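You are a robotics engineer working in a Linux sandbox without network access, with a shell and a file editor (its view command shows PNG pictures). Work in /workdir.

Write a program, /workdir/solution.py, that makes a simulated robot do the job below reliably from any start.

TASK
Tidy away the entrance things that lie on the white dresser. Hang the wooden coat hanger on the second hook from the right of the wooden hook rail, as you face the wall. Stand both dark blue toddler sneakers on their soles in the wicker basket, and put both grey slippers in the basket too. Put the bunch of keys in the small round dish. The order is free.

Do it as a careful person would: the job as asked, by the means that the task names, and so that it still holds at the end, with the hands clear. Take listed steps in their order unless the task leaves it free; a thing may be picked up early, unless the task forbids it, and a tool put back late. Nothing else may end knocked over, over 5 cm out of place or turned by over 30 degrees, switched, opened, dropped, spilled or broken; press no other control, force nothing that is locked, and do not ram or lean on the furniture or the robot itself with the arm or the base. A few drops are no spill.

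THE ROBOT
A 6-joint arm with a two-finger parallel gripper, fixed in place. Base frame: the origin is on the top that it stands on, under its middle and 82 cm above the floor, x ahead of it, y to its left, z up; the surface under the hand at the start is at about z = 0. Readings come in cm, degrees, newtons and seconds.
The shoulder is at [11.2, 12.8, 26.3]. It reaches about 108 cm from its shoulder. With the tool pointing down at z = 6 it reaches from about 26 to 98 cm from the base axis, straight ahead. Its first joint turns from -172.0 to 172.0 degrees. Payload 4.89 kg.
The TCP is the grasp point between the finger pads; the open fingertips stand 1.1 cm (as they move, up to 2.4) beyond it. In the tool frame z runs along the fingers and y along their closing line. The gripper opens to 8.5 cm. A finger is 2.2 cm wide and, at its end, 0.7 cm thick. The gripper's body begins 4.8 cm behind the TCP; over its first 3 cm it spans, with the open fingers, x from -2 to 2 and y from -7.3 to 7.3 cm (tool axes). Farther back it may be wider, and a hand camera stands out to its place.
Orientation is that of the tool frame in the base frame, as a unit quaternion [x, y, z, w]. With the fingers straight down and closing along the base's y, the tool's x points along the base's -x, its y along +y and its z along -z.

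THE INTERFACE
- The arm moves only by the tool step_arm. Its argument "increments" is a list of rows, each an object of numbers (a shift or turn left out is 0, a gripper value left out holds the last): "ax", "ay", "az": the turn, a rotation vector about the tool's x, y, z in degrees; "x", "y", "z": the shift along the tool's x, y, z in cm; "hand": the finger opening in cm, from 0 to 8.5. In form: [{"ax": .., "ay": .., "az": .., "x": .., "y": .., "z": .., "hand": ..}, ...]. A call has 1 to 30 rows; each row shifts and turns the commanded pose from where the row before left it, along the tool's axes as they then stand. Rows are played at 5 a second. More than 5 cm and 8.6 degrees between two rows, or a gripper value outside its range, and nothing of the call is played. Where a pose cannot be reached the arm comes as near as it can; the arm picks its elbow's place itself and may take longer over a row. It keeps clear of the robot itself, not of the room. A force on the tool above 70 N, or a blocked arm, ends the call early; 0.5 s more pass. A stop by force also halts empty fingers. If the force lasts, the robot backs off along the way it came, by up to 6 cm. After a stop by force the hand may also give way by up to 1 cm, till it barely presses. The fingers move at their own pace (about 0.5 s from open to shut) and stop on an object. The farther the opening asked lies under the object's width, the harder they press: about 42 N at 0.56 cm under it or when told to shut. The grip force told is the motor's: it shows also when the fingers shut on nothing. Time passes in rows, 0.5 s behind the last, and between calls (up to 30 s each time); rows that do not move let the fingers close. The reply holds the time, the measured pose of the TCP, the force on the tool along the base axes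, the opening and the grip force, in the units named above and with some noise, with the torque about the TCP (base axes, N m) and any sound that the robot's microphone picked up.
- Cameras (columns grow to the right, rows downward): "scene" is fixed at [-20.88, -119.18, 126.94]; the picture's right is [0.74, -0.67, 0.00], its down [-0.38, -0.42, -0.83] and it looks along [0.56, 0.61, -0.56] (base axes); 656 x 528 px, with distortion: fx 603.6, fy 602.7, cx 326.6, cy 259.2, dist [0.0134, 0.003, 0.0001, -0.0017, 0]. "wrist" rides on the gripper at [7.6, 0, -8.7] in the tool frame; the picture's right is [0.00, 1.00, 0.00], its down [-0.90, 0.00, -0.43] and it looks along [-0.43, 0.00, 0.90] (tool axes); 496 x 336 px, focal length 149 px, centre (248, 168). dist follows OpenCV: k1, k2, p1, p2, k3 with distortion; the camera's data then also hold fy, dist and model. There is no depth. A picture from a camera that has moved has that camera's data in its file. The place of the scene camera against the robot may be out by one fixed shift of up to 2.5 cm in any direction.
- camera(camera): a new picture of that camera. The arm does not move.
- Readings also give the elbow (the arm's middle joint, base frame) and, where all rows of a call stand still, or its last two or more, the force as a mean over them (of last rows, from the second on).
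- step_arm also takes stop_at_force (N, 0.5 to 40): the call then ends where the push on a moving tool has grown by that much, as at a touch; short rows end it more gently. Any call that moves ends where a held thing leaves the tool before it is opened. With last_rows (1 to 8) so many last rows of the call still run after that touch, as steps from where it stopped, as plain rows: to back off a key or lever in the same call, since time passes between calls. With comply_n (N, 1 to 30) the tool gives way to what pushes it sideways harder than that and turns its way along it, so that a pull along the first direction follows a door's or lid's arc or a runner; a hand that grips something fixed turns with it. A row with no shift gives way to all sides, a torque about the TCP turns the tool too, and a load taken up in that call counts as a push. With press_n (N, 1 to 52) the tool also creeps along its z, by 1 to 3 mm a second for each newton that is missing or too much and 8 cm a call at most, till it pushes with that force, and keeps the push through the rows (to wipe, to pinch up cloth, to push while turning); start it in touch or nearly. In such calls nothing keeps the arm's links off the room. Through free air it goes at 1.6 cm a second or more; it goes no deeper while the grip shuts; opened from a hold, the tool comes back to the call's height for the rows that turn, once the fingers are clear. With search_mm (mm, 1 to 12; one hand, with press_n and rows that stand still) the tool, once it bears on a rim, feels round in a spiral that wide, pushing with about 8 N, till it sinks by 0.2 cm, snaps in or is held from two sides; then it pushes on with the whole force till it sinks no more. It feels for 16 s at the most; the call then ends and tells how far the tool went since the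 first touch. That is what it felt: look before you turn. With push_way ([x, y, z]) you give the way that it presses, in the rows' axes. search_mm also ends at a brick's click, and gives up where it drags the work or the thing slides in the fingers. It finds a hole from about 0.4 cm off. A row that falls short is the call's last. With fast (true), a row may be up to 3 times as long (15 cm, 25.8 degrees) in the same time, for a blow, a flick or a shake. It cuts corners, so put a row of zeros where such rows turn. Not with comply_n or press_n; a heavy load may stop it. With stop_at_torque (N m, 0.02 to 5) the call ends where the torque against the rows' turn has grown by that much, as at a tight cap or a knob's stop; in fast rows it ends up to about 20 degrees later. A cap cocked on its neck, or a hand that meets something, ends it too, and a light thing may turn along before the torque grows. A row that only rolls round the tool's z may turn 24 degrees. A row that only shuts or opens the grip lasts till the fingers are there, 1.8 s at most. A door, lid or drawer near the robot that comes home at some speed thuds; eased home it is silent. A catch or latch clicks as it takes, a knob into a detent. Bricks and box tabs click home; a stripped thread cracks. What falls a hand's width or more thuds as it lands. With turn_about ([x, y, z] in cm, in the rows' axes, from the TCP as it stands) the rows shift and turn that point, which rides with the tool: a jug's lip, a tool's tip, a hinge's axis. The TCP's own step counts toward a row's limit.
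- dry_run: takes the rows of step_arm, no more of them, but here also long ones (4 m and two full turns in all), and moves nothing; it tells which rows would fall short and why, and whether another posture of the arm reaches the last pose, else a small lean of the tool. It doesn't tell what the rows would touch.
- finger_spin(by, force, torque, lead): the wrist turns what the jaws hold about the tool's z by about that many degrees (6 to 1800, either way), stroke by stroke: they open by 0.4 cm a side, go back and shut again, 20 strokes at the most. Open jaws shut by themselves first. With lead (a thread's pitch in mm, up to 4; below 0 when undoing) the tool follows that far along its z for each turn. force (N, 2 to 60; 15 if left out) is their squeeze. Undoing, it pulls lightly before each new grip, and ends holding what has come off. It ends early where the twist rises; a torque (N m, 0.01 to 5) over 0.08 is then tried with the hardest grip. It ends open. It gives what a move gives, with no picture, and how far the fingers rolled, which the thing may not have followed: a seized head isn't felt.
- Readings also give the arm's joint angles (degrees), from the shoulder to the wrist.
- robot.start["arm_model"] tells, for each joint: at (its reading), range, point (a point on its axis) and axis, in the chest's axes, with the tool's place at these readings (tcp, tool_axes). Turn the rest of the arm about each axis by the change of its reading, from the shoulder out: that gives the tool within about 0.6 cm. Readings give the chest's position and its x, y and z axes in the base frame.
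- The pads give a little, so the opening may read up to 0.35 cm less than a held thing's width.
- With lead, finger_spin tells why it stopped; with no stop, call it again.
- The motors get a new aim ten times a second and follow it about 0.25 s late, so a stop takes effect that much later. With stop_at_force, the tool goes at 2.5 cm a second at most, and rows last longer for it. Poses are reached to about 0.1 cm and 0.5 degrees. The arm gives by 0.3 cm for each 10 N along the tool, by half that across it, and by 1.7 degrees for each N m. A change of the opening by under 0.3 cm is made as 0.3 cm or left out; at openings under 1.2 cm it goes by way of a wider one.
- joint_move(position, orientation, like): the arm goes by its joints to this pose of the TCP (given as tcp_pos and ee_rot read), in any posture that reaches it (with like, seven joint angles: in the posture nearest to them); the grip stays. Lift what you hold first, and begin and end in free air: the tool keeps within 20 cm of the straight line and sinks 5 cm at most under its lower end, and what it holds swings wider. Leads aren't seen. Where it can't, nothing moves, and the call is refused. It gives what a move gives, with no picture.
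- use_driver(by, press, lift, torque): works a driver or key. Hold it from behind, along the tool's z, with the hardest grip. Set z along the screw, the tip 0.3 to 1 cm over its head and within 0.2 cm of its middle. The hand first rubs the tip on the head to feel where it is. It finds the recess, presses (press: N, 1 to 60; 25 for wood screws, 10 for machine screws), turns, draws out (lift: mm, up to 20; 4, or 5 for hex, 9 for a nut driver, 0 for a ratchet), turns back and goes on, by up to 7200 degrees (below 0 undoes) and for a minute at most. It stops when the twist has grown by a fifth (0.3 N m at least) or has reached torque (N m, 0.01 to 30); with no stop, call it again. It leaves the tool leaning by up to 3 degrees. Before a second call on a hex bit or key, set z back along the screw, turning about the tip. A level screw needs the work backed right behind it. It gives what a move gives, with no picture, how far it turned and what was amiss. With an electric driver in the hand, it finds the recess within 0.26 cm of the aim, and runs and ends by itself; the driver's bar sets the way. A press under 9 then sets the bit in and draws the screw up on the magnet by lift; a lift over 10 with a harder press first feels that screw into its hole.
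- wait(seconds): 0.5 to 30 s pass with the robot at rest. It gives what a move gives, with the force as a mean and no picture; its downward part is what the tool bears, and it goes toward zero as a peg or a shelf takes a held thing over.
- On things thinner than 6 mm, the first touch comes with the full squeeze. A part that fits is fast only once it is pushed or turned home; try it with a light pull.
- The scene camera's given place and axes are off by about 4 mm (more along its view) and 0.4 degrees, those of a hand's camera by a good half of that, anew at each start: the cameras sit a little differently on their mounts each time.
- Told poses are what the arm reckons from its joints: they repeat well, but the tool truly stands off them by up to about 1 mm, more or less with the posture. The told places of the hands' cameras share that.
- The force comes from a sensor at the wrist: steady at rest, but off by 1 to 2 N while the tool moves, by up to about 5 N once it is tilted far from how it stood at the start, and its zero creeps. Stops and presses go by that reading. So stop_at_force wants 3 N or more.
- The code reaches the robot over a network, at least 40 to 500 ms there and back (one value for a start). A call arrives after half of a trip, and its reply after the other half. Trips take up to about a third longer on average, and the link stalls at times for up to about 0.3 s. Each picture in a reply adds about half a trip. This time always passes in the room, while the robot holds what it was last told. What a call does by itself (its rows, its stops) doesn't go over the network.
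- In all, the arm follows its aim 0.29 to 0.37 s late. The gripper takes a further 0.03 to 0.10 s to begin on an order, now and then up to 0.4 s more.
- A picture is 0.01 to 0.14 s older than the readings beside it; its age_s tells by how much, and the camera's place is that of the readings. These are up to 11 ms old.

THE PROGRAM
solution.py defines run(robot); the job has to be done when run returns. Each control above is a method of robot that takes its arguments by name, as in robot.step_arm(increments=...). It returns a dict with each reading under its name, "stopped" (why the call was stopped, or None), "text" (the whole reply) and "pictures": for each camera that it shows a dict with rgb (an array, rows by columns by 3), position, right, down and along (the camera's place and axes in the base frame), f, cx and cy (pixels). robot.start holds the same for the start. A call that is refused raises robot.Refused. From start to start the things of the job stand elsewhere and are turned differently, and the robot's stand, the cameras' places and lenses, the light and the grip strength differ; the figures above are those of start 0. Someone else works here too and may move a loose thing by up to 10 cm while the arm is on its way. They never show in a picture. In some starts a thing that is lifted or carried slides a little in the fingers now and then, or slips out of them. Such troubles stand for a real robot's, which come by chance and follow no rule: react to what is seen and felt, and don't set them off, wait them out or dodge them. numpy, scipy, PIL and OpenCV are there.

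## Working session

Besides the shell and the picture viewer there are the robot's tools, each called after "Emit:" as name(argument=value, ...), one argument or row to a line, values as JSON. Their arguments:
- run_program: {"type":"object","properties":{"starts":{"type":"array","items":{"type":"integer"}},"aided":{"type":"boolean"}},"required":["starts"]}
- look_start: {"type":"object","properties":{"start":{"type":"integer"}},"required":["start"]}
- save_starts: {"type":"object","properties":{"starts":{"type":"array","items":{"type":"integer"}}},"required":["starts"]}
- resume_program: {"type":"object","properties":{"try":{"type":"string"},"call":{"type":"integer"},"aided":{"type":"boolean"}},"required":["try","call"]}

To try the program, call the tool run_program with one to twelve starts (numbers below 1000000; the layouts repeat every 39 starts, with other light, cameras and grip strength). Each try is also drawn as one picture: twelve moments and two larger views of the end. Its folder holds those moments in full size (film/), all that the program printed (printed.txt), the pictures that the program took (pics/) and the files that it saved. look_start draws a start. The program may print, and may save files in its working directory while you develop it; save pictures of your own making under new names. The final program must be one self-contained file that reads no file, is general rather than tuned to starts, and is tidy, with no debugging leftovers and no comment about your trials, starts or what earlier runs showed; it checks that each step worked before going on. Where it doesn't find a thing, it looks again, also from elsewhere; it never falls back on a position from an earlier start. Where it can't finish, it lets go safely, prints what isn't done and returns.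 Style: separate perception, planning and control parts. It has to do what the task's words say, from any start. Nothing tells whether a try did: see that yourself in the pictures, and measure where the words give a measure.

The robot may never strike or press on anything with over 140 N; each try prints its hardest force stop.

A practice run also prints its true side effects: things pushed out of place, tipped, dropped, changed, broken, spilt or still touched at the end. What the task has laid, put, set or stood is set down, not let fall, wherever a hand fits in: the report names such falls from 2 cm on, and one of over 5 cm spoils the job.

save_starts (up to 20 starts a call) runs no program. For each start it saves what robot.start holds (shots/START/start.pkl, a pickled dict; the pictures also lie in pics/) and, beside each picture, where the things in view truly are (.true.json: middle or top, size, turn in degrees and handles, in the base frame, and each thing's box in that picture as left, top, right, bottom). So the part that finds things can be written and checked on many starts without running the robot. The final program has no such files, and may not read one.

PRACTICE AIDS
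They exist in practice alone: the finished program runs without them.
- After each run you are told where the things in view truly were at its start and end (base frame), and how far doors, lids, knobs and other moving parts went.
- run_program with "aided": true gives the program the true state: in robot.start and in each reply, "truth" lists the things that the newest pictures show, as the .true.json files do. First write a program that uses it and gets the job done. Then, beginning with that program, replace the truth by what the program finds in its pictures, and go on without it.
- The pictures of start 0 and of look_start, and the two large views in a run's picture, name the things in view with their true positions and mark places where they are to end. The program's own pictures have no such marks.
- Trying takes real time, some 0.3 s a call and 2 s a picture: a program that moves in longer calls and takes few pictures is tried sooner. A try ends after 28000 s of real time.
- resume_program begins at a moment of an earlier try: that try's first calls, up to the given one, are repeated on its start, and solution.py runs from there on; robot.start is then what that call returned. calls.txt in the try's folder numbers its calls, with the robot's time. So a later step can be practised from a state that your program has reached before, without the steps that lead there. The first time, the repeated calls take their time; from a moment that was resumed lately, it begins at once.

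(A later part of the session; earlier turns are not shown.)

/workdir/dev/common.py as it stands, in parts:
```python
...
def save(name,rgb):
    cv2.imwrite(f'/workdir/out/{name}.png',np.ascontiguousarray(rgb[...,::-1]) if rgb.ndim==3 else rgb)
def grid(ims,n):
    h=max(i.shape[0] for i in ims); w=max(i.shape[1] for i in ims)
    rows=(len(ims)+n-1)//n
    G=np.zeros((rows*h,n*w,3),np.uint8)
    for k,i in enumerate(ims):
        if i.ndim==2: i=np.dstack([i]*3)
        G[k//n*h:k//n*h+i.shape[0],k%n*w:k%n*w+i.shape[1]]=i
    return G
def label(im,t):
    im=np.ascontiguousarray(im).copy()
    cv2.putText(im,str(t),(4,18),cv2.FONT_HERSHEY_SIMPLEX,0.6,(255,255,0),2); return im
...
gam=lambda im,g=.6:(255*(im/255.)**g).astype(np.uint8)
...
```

Emit:
run_program(
  starts=[212,213,214,215,216,217,218,219,220,221,222,223],
)

```text
start 212: the program ran to its end; ended at 394 s after 201 calls; force stops 0; side effects: none; picture: runs/036_start212/film.png
truly, at the start (base frame, cm): wooden hanger middle [97.5, 52.6, 0.7], turned 6.0 degrees; fourth hook rail hook top [64.0, 59.4, 66.8], turned 0.0 degrees; right toddler sneaker middle [37.0, 2.3, 3.6], turned 69.0 degrees; basket top [57.0, 45.0, 0.8], turned 0.0 degrees; left toddler sneaker middle [54.9, 4.5, 3.6], turned 87.0 degrees; left kids slipper middle [77.5, 24.7, 2.3], turned 16.0 degrees; right kids slipper middle [74.3, 3.3, 2.2], turned 101.0 degrees; bunch of keys middle [111.0, 9.8, 0.3], turned -50.0 degrees; key dish top [100.3, -5.4, 0.8], turned 87.0 degrees
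truly, at the end (base frame, cm): wooden hanger middle [64.1, 60.7, 55.3], turned 0.0 degrees; fourth hook rail hook top [64.0, 59.4, 66.8], turned 0.0 degrees; right toddler sneaker middle [60.7, 44.7, 4.4], turned 92.0 degrees; basket top [57.0, 45.0, 0.8], turned 0.0 degrees; left toddler sneaker middle [53.4, 45.2, 4.4], turned 93.0 degrees; left kids slipper middle [45.7, 45.0, 3.1], turned 94.0 degrees; right kids slipper middle [67.5, 45.7, 3.0], turned 91.0 degrees; bunch of keys middle [100.4, -5.4, 1.4], turned -72.0 degrees; key dish top [100.3, -5.4, 0.8], turned 87.0 degrees; hat basket middle [57.0, 45.0, 6.5], turned 0.0 degrees; folding umbrella middle [26.8, 29.5, 2.6], turned 90.0 degrees; wallet middle [33.0, 57.5, 0.9], turned 10.0 degrees
truly, parts that move: key cabinet door turns from 0 (shut) to 105 (open) degrees: 0 at the start, 0 to 0 on the way, 0 at the end; top right hall dresser drawer slides from 0 (shut) to 633 (open) mm: 0 at the start, 0 to 0 on the way, 0 at the end; middle right hall dresser drawer slides from 0 (shut) to 633 (open) mm: 0 at the start, 0 to 0 on the way, 0 at the end
Trouble: a straight move leads out of reach.
Everything is tidied away.

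start 213: the program ran to its end; ended at 487 s after 208 calls; force stops 0; side effects: none; picture: runs/036_start213/film.png
truly, at the start (base frame, cm): wooden hanger middle [98.1, 50.6, 0.7], turned 0.0 degrees; fourth hook rail hook top [69.0, 59.4, 66.8], turned 0.0 degrees; right toddler sneaker middle [38.9, 0.8, 3.6], turned 121.0 degrees; basket top [62.0, 45.0, 0.8], turned 0.0 degrees; left toddler sneaker middle [56.6, 9.2, 3.6], turned -89.0 degrees; left kids slipper middle [74.1, 27.6, 2.3], turned 179.0 degrees; right kids slipper middle [85.0, 8.7, 2.2], turned -118.0 degrees; bunch of keys middle [92.3, 34.0, 0.3], turned -4.0 degrees; key dish top [110.7, 2.4, 0.8], turned 73.0 degrees
truly, at the end (base frame, cm): wooden hanger middle [68.9, 60.8, 55.3], turned 176.0 degrees; fourth hook rail hook top [69.0, 59.4, 66.8], turned 0.0 degrees; right toddler sneaker middle [56.9, 44.7, 4.4], turned 90.0 degrees; basket top [60.8, 44.9, 0.8], turned -1.0 degrees; left toddler sneaker middle [64.5, 43.4, 4.4], turned -90.0 degrees; left kids slipper middle [71.2, 44.8, 3.1], turned 93.0 degrees; right kids slipper middle [49.8, 44.6, 3.0], turned -91.0 degrees; bunch of keys middle [110.7, 1.8, 1.4], turned -114.0 degrees; key dish top [110.3, 2.0, 0.8], turned 69.0 degrees; hat basket middle [60.8, 44.9, 6.5], turned -1.0 degrees; folding umbrella middle [31.8, 29.5, 2.6], turned 90.0 degrees; wallet middle [38.0, 57.5, 0.9], turned 10.0 degrees
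truly, parts that move: key cabinet door turns from 0 (shut) to 105 (open) degrees: 0 at the start, 0 to 0 on the way, 0 at the end; top right hall dresser drawer slides from 0 (shut) to 633 (open) mm: 0 at the start, 0 to 0 on the way, 0 at the end; middle right hall dresser drawer slides from 0 (shut) to 633 (open) mm: 0 at the start, 0 to 0 on the way, 0 at the end
Trouble: the hanger slipped out of the fingers.
Everything is tidied away.

start 214: the program ran to its end; ended at 384 s after 188 calls; force stops 0; side effects: none; picture: runs/036_start214/film.png
truly, at the start (base frame, cm): wooden hanger middle [26.5, 98.1, 0.7], turned 45.0 degrees; fourth hook rail hook top [-0.3, 83.7, 66.8], turned 45.0 degrees; right toddler sneaker middle [23.0, 29.1, 3.6], turned 140.0 degrees; basket top [5.0, 68.6, 0.8], turned 45.0 degrees; left toddler sneaker middle [21.1, 50.5, 3.6], turned -19.0 degrees; left kids slipper middle [42.3, 47.9, 2.3], turned -29.0 degrees; right kids slipper middle [34.6, 67.0, 2.2], turned -41.0 degrees; bunch of keys middle [67.7, 82.1, 0.3], turned 119.0 degrees; key dish top [62.0, 57.1, 0.8], turned 74.0 degrees
truly, at the end (base frame, cm): wooden hanger middle [-1.0, 84.6, 55.3], turned 43.0 degrees; fourth hook rail hook top [-0.3, 83.7, 66.8], turned 45.0 degrees; right toddler sneaker middle [2.2, 65.6, 4.4], turned 135.0 degrees; basket top [5.0, 68.6, 0.8], turned 45.0 degrees; left toddler sneaker middle [7.6, 71.4, 4.4], turned -44.0 degrees; left kids slipper middle [-3.2, 60.6, 3.1], turned -43.0 degrees; right kids slipper middle [13.1, 76.6, 3.0], turned -40.0 degrees; bunch of keys middle [61.7, 57.2, 1.4], turned 114.0 degrees; key dish top [62.0, 57.1, 0.8], turned 74.0 degrees; hat basket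 middle [5.0, 68.6, 6.5], turned 45.0 degrees; folding umbrella middle [-5.4, 36.3, 2.6], turned 135.0 degrees; wallet middle [-20.8, 60.5, 0.9], turned 55.0 degrees
truly, parts that move: key cabinet door turns from 0 (shut) to 105 (open) degrees: 0 at the start, 0 to 0 on the way, 0 at the end
Trouble: the fingers did not get round the slipper.
Everything is tidied away.

start 215: the program ran to its end; ended at 639 s after 292 calls; force stops 0; side effects: none; picture: runs/036_start215/film.png
truly, at the start (base frame, cm): wooden hanger middle [105.2, -33.5, 0.7], turned -45.0 degrees; fourth hook rail hook top [90.8, -6.8, 66.8], turned -45.0 degrees; right toddler sneaker middle [26.2, -19.8, 3.6], turned 77.0 degrees; basket top [75.7, -12.0, 0.8], turned -45.0 degrees; left toddler sneaker middle [37.1, -31.4, 3.6], turned -171.0 degrees; left kids slipper middle [54.2, -33.8, 2.3], turned 37.0 degrees; right kids slipper middle [73.1, -41.5, 2.2], turned 73.0 degrees; bunch of keys middle [92.4, -45.8, 0.3], turned -18.0 degrees; key dish top [68.8, -63.0, 0.8], turned -157.0 degrees
truly, at the end (base frame, cm): wooden hanger middle [91.4, -6.0, 55.3], turned 138.0 degrees; fourth hook rail hook top [90.8, -6.8, 66.8], turned -45.0 degrees; right toddler sneaker middle [72.6, -9.1, 4.4], turned 47.0 degrees; basket top [75.7, -12.0, 0.8], turned -45.0 degrees; left toddler sneaker middle [77.5, -14.1, 4.4], turned -134.0 degrees; left kids slipper middle [66.9, -3.8, 3.1], turned 46.0 degrees; right kids slipper middle [82.9, -19.7, 3.0], turned 48.0 degrees; bunch of keys middle [68.7, -63.3, 1.4], turned -17.0 degrees; key dish top [68.8, -63.0, 0.8], turned -157.0 degrees; hat basket middle [75.7, -12.0, 6.5], turned -45.0 degrees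; folding umbrella middle [43.3, -1.6, 2.6], turned 45.0 degrees; wallet middle [67.5, 13.8, 0.9], turned -35.0 degrees
truly, parts that move: top right hall dresser drawer slides from 0 (shut) to 633 (open) mm: 0 at the start, 0 to 0 on the way, 0 at the end; middle right hall dresser drawer slides from 0 (shut) to 633 (open) mm: 0 at the start, 0 to 0 on the way, 0 at the end; key cabinet door turns from 0 (shut) to 105 (open) degrees: 0 at the start, 0 to 0 on the way, 0 at the end
Trouble: the sneaker slipped out of the fingers.
Trouble: the sneaker slipped out of the fingers.
Trouble: the hanger slipped out of the fingers.
Trouble: the hanger slipped out of the fingers.
Trouble: the keys slipped out of the fingers.
Everything is tidied away.

start 216: the program ran to its end; ended at 402 s after 164 calls; force stops 0; side effects: none; picture: runs/036_start216/film.png
truly, at the start (base frame, cm): wooden hanger middle [98.1, -26.4, 0.7], turned -45.0 degrees; fourth hook rail hook top [83.7, 0.3, 66.8], turned -45.0 degrees; right toddler sneaker middle [39.5, -7.6, 3.6], turned -88.0 degrees; basket top [68.6, -4.9, 0.8], turned -45.0 degrees; left toddler sneaker middle [30.0, -25.0, 3.6], turned -138.0 degrees; left kids slipper middle [38.4, -37.3, 2.3], turned -102.0 degrees; right kids slipper middle [56.6, -25.3, 2.2], turned -21.0 degrees; bunch of keys middle [82.9, -40.8, 0.3], turned 110.0 degrees; key dish top [72.6, -73.1, 0.8], turned -101.0 degrees
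truly, at the end (base frame, cm): wooden hanger middle [84.5, 0.9, 55.3], turned -39.0 degrees; fourth hook rail hook top [83.7, 0.3, 66.8], turned -45.0 degrees; right toddler sneaker middle [65.8, -2.5, 4.4], turned -131.0 degrees; basket top [68.6, -4.9, 0.8], turned -45.0 degrees; left toddler sneaker middle [70.8, -7.5, 4.4], turned -138.0 degrees; left kids slipper middle [76.9, -12.0, 3.1], turned -131.0 degrees; right kids slipper middle [59.7, 2.8, 3.0], turned 52.0 degrees; bunch of keys middle [73.0, -73.4, 1.5], turned -164.0 degrees; key dish top [72.6, -73.1, 0.8], turned -101.0 degrees; hat basket middle [68.6, -4.9, 6.5], turned -45.0 degrees; folding umbrella middle [36.3, 5.5, 2.6], turned 45.0 degrees; wallet middle [60.4, 20.9, 0.9], turned -35.0 degrees
truly, parts that move: key cabinet door turns from 0 (shut) to 105 (open) degrees: 0 at the start, 0 to 0 on the way, 0 at the end
Everything is tidied away.

start 217: the program ran to its end; ended at 350 s after 176 calls; force stops 0; side effects: none; picture: runs/036_start217/film.png
truly, at the start (base frame, cm): wooden hanger middle [101.6, -30.0, 0.7], turned -45.0 degrees; fourth hook rail hook top [87.3, -3.2, 66.8], turned -45.0 degrees; right toddler sneaker middle [39.3, -14.0, 3.6], turned -159.0 degrees; basket top [72.1, -8.5, 0.8], turned -45.0 degrees; left toddler sneaker middle [46.7, -26.7, 3.6], turned 39.0 degrees; left kids slipper middle [55.2, -40.0, 2.3], turned -119.0 degrees; right kids slipper middle [60.1, -53.5, 2.2], turned 21.0 degrees; bunch of keys middle [88.1, -46.3, 0.3], turned -29.0 degrees; key dish top [76.2, -75.1, 0.8], turned -102.0 degrees
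truly, at the end (base frame, cm): wooden hanger middle [87.9, -2.6, 55.3], turned -46.0 degrees; fourth hook rail hook top [87.3, -3.2, 66.8], turned -45.0 degrees; right toddler sneaker middle [69.3, -6.2, 4.4], turned -139.0 degrees; basket top [72.1, -8.5, 0.8], turned -45.0 degrees; left toddler sneaker middle [74.6, -10.7, 4.4], turned 43.0 degrees; left kids slipper middle [80.0, -16.4, 3.1], turned -132.0 degrees; right kids slipper middle [63.6, -0.2, 3.0], turned 50.0 degrees; bunch of keys middle [76.6, -75.6, 1.4], turned -121.0 degrees; key dish top [76.0, -75.2, 0.8], turned -102.0 degrees; hat basket middle [72.1, -8.5, 6.5], turned -45.0 degrees; folding umbrella middle [39.8, 1.9, 2.6], turned 45.0 degrees; wallet middle [64.0, 17.3, 0.9], turned -35.0 degrees
truly, parts that move: key cabinet door turns from 0 (shut) to 105 (open) degrees: 0 at the start, 0 to 0 on the way, 0 at the end; top right hall dresser drawer slides from 0 (shut) to 633 (open) mm: 0 at the start, 0 to 0 on the way, 0 at the end; middle right hall dresser drawer slides from 0 (shut) to 633 (open) mm: 0 at the start, 0 to 0 on the way, 0 at the end
Everything is tidied away.

start 218: the program ran to its end; ended at 403 s after 176 calls; force stops 0; side effects: none; picture: runs/036_start218/film.png
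truly, at the start (base frame, cm): wooden hanger middle [101.6, -30.0, 0.7], turned -45.0 degrees; fourth hook rail hook top [87.3, -3.2, 66.8], turned -45.0 degrees; right toddler sneaker middle [31.3, -18.0, 3.6], turned 116.0 degrees; basket top [72.1, -8.5, 0.8], turned -45.0 degrees; left toddler sneaker middle [41.8, -28.7, 3.6], turned -145.0 degrees; left kids slipper middle [65.8, -33.5, 2.3], turned 93.0 degrees; right kids slipper middle [53.8, -54.4, 2.2], turned 53.0 degrees; bunch of keys middle [82.3, -71.4, 0.3], turned 47.0 degrees; key dish top [60.5, -66.5, 0.8], turned -107.0 degrees
truly, at the end (base frame, cm): wooden hanger middle [88.0, -2.6, 55.3], turned -43.0 degrees; fourth hook rail hook top [87.3, -3.2, 66.8], turned -45.0 degrees; right toddler sneaker middle [69.4, -5.6, 4.4], turned 47.0 degrees; basket top [72.1, -8.5, 0.8], turned -45.0 degrees; left toddler sneaker middle [74.3, -10.8, 4.4], turned -136.0 degrees; left kids slipper middle [79.9, -16.6, 3.1], turned 42.0 degrees; right kids slipper middle [63.2, -1.1, 3.0], turned 53.0 degrees; bunch of keys middle [60.2, -66.4, 1.3], turned 45.0 degrees; key dish top [60.5, -66.5, 0.8], turned -107.0 degrees; hat basket middle [72.1, -8.5, 6.5], turned -45.0 degrees; folding umbrella middle [39.8, 1.9, 2.6], turned 45.0 degrees; wallet middle [64.0, 17.3, 0.9], turned -35.0 degrees
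truly, parts that move: key cabinet door turns from 0 (shut) to 105 (open) degrees: 0 at the start, 0 to 0 on the way, 0 at the end; top right hall dresser drawer slides from 0 (shut) to 633 (open) mm: 0 at the start, 0 to 0 on the way, 0 at the end
Everything is tidied away.

start 219: the program ran to its end; ended at 407 s after 208 calls; force stops 0; side effects: none; picture: runs/036_start219/film.png
truly, at the start (base frame, cm): wooden hanger middle [105.2, -33.5, 0.7], turned -45.0 degrees; fourth hook rail hook top [90.8, -6.8, 66.8], turned -45.0 degrees; right toddler sneaker middle [32.0, -27.9, 3.6], turned 166.0 degrees; basket top [75.7, -12.0, 0.8], turned -45.0 degrees; left toddler sneaker middle [62.1, -29.4, 3.6], turned 37.0 degrees; left kids slipper middle [50.9, -43.2, 2.3], turned -45.0 degrees; right kids slipper middle [75.3, -38.7, 2.2], turned -50.0 degrees; bunch of keys middle [88.3, -51.1, 0.3], turned -55.0 degrees; key dish top [66.3, -68.5, 0.8], turned 88.0 degrees
truly, at the end (base frame, cm): wooden hanger middle [91.5, -6.1, 55.3], turned -46.0 degrees; fourth hook rail hook top [90.8, -6.8, 66.8], turned -45.0 degrees; right toddler sneaker middle [72.3, -9.9, 4.4], turned -136.0 degrees; basket top [75.7, -12.0, 0.8], turned -45.0 degrees; left toddler sneaker middle [78.5, -15.4, 4.4], turned 42.0 degrees; left kids slipper middle [83.6, -20.6, 3.1], turned 39.0 degrees; right kids slipper middle [66.8, -4.7, 3.0], turned 42.0 degrees; bunch of keys middle [66.4, -68.4, 1.4], turned -46.0 degrees; key dish top [66.3, -68.5, 0.8], turned 88.0 degrees; hat basket middle [75.7, -12.0, 6.5], turned -45.0 degrees; folding umbrella middle [43.3, -1.6, 2.6], turned 45.0 degrees; wallet middle [67.5, 13.8, 0.9], turned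 -35.0 degrees
truly, parts that move: top right hall dresser drawer slides from 0 (shut) to 633 (open) mm: 0 at the start, 0 to 0 on the way, 0 at the end; key cabinet door turns from 0 (shut) to 105 (open) degrees: 0 at the start, 0 to 0 on the way, 0 at the end; middle right hall dresser drawer slides from 0 (shut) to 633 (open) mm: 0 at the start, 0 to 0 on the way, 0 at the end
Everything is tidied away.

start 220: the program ran to its end; ended at 404 s after 177 calls; force stops 0; side effects: none; picture: runs/036_start220/film.png
truly, at the start (base frame, cm): wooden hanger middle [105.2, -33.5, 0.7], turned -45.0 degrees; fourth hook rail hook top [90.8, -6.8, 66.8], turned -45.0 degrees; right toddler sneaker middle [27.5, -19.5, 3.6], turned 144.0 degrees; basket top [75.7, -12.0, 0.8], turned -45.0 degrees; left toddler sneaker middle [53.0, -27.8, 3.6], turned -139.0 degrees; left kids slipper middle [50.1, -48.0, 2.3], turned 165.0 degrees; right kids slipper middle [68.5, -49.3, 2.2], turned 132.0 degrees; bunch of keys middle [90.0, -52.9, 0.3], turned 8.0 degrees; key dish top [74.1, -79.0, 0.8], turned 139.0 degrees
truly, at the end (base frame, cm): wooden hanger middle [91.6, -6.1, 55.3], turned -41.0 degrees; fourth hook rail hook top [90.8, -6.8, 66.8], turned -45.0 degrees; right toddler sneaker middle [77.8, -14.0, 4.4], turned -136.0 degrees; basket top [75.1, -11.5, 0.8], turned -46.0 degrees; left toddler sneaker middle [71.7, -8.6, 4.4], turned -137.0 degrees; left kids slipper middle [67.0, -2.5, 3.1], turned -139.0 degrees; right kids slipper middle [82.1, -19.5, 3.0], turned -127.0 degrees; bunch of keys middle [74.0, -79.1, 1.4], turned -11.0 degrees; key dish top [74.1, -78.9, 0.8], turned 139.0 degrees; hat basket middle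 [75.1, -11.5, 6.5], turned -46.0 degrees; folding umbrella middle [43.3, -1.6, 2.6], turned 45.0 degrees; wallet middle [67.5, 13.8, 0.9], turned -35.0 degrees
truly, parts that move: key cabinet door turns from 0 (shut) to 105 (open) degrees: 0 at the start, 0 to 0 on the way, 0 at the end; top right hall dresser drawer slides from 0 (shut) to 633 (open) mm: 0 at the start, 0 to 0 on the way, 0 at the end; middle right hall dresser drawer slides from 0 (shut) to 633 (open) mm: 0 at the start, 0 to 0 on the way, 0 at the end
Everything is tidied away.

start 221: the program ran to its end; ended at 473 s after 198 calls; force stops 0; side effects: none; picture: runs/036_start221/film.png
truly, at the start (base frame, cm): wooden hanger middle [105.2, -33.5, 0.7], turned -45.0 degrees; fourth hook rail hook top [90.8, -6.8, 66.8], turned -45.0 degrees; right toddler sneaker middle [47.3, -14.6, 3.6], turned 6.0 degrees; basket top [75.7, -12.0, 0.8], turned -45.0 degrees; left toddler sneaker middle [46.5, -40.0, 3.6], turned 38.0 degrees; left kids slipper middle [61.0, -26.8, 2.3], turned -39.0 degrees; right kids slipper middle [74.2, -44.5, 2.2], turned 45.0 degrees; bunch of keys middle [84.2, -46.8, 0.3], turned -158.0 degrees; key dish top [60.6, -57.3, 0.8], turned -104.0 degrees
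truly, at the end (base frame, cm): wooden hanger middle [91.5, -6.1, 55.3], turned -45.0 degrees; fourth hook rail hook top [90.8, -6.8, 66.8], turned -45.0 degrees; right toddler sneaker middle [78.1, -14.4, 4.4], turned 47.0 degrees; basket top [75.7, -12.0, 0.8], turned -45.0 degrees; left toddler sneaker middle [73.9, -8.9, 4.4], turned 41.0 degrees; left kids slipper middle [82.9, -20.2, 3.1], turned 37.0 degrees; right kids slipper middle [66.9, -4.2, 3.0], turned 53.0 degrees; bunch of keys middle [60.7, -57.7, 1.4], turned -151.0 degrees; key dish top [60.6, -57.3, 0.8], turned -104.0 degrees; hat basket middle [75.7, -12.0, 6.5], turned -45.0 degrees; folding umbrella middle [43.3, -1.6, 2.6], turned 45.0 degrees; wallet middle [67.5, 13.8, 0.9], turned -35.0 degrees
truly, parts that move: key cabinet door turns from 0 (shut) to 105 (open) degrees: 0 at the start, 0 to 0 on the way, 0 at the end; top right hall dresser drawer slides from 0 (shut) to 633 (open) mm: 0 at the start, 0 to 0 on the way, 0 at the end; middle right hall dresser drawer slides from 0 (shut) to 633 (open) mm: 0 at the start, 0 to 0 on the way, 0 at the end
Trouble: the sneaker slipped out of the fingers.
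Trouble: the sneaker slipped out of the fingers.
Everything is tidied away.

start 222: the program ran to its end; ended at 510 s after 220 calls; force stops 0; side effects: none; picture: runs/036_start222/film.png
truly, at the start (base frame, cm): wooden hanger middle [98.1, 50.6, 0.7], turned 0.0 degrees; fourth hook rail hook top [69.0, 59.4, 66.8], turned 0.0 degrees; right toddler sneaker middle [45.4, 14.4, 3.6], turned 117.0 degrees; basket top [62.0, 45.0, 0.8], turned 0.0 degrees; left toddler sneaker middle [60.5, 5.8, 3.6], turned -80.0 degrees; left kids slipper middle [74.5, 20.1, 2.3], turned 89.0 degrees; right kids slipper middle [88.2, 23.1, 2.2], turned 136.0 degrees; bunch of keys middle [110.6, 8.8, 0.3], turned -65.0 degrees; key dish top [95.9, -0.2, 0.8], turned 79.0 degrees
truly, at the end (base frame, cm): wooden hanger middle [69.1, 60.3, 55.3], turned -4.0 degrees; fourth hook rail hook top [69.0, 59.4, 66.8], turned 0.0 degrees; right toddler sneaker middle [57.1, 45.1, 4.4], turned 90.0 degrees; basket top [61.0, 44.9, 0.8], turned -1.0 degrees; left toddler sneaker middle [65.1, 43.9, 4.4], turned -90.0 degrees; left kids slipper middle [72.1, 44.5, 3.1], turned 86.0 degrees; right kids slipper middle [49.1, 44.7, 3.0], turned 97.0 degrees; bunch of keys middle [95.9, 0.3, 1.5], turned -70.0 degrees; key dish top [95.9, 0.0, 0.8], turned 80.0 degrees; hat basket middle [61.0, 44.9, 6.5], turned -1.0 degrees; folding umbrella middle [31.8, 29.5, 2.6], turned 90.0 degrees; wallet middle [38.0, 57.5, 0.9], turned 10.0 degrees
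truly, parts that move: key cabinet door turns from 0 (shut) to 105 (open) degrees: 0 at the start, 0 to 0 on the way, 0 at the end
Trouble: the hanger slipped out of the fingers.
Everything is tidied away.

start 223: the program ran to its end; ended at 384 s after 184 calls; force stops 0; side effects: none; picture: runs/036_start223/film.png
truly, at the start (base frame, cm): wooden hanger middle [105.2, -33.5, 0.7], turned -45.0 degrees; fourth hook rail hook top [90.8, -6.8, 66.8], turned -45.0 degrees; right toddler sneaker middle [30.4, -35.5, 3.6], turned -5.0 degrees; basket top [75.7, -12.0, 0.8], turned -45.0 degrees; left toddler sneaker middle [50.2, -20.2, 3.6], turned -70.0 degrees; left kids slipper middle [64.0, -40.2, 2.3], turned 37.0 degrees; right kids slipper middle [63.8, -64.1, 2.2], turned 118.0 degrees; bunch of keys middle [93.4, -47.1, 0.3], turned 24.0 degrees; key dish top [79.9, -73.2, 0.8], turned 101.0 degrees
truly, at the end (base frame, cm): wooden hanger middle [91.5, -6.1, 55.3], turned -53.0 degrees; fourth hook rail hook top [90.8, -6.8, 66.8], turned -45.0 degrees; right toddler sneaker middle [77.8, -14.8, 4.4], turned 44.0 degrees; basket top [75.7, -12.0, 0.8], turned -45.0 degrees; left toddler sneaker middle [70.5, -11.2, 4.4], turned -141.0 degrees; left kids slipper middle [67.4, -4.2, 3.1], turned 46.0 degrees; right kids slipper middle [83.5, -20.0, 3.0], turned 49.0 degrees; bunch of keys middle [80.2, -73.6, 1.4], turned 23.0 degrees; key dish top [79.9, -73.2, 0.8], turned 101.0 degrees; hat basket middle [75.7, -12.0, 6.5], turned -45.0 degrees; folding umbrella middle [43.3, -1.6, 2.6], turned 45.0 degrees; wallet middle [67.5, 13.8, 0.9], turned -35.0 degrees
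truly, parts that move: top right hall dresser drawer slides from 0 (shut) to 633 (open) mm: 0 at the start, 0 to 0 on the way, 0 at the end; key cabinet door turns from 0 (shut) to 105 (open) degrees: 0 at the start, 0 to 0 on the way, 0 at the end; middle right hall dresser drawer slides from 0 (shut) to 633 (open) mm: 0 at the start, 0 to 0 on the way, 0 at the end
Everything is tidied away.
```

View /workdir/runs/036_start215/film.png

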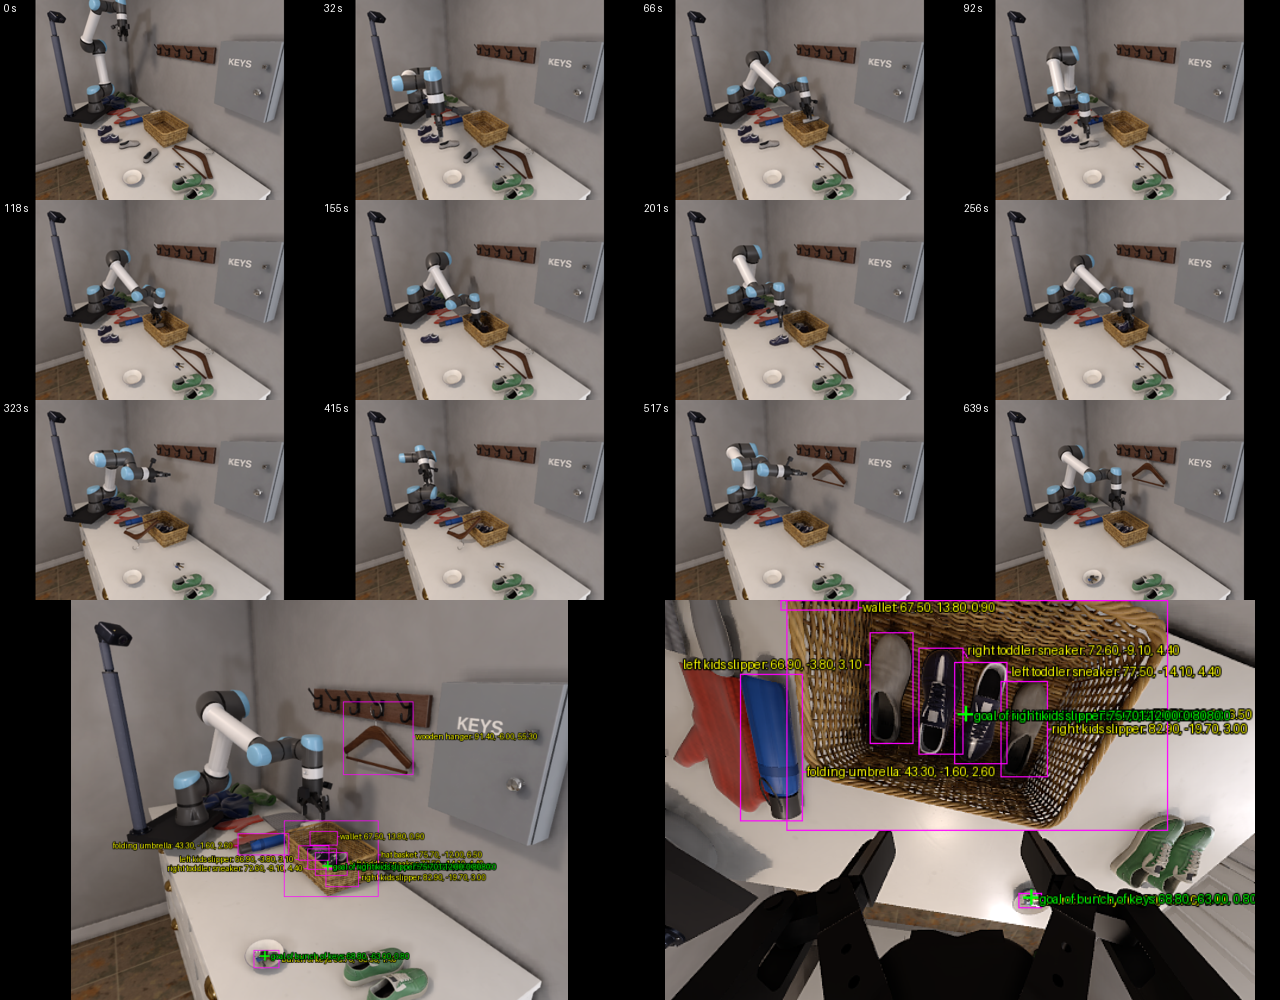

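```bash
cd /workdir/dev; python3 - <<'E'
from common import *
ims=[]
for s in range(212,224):
    P=sorted(glob.glob(f'/workdir/runs/036_start{s}/pics/*_wrist.png'))
    im=cv2.imread(P[-1])[...,::-1]
    ims.append(label(gam(np.ascontiguousarray(im[:215,90:410]),.7),s))
save('a',grid(ims,4))
E
```

```text
(no output)
```

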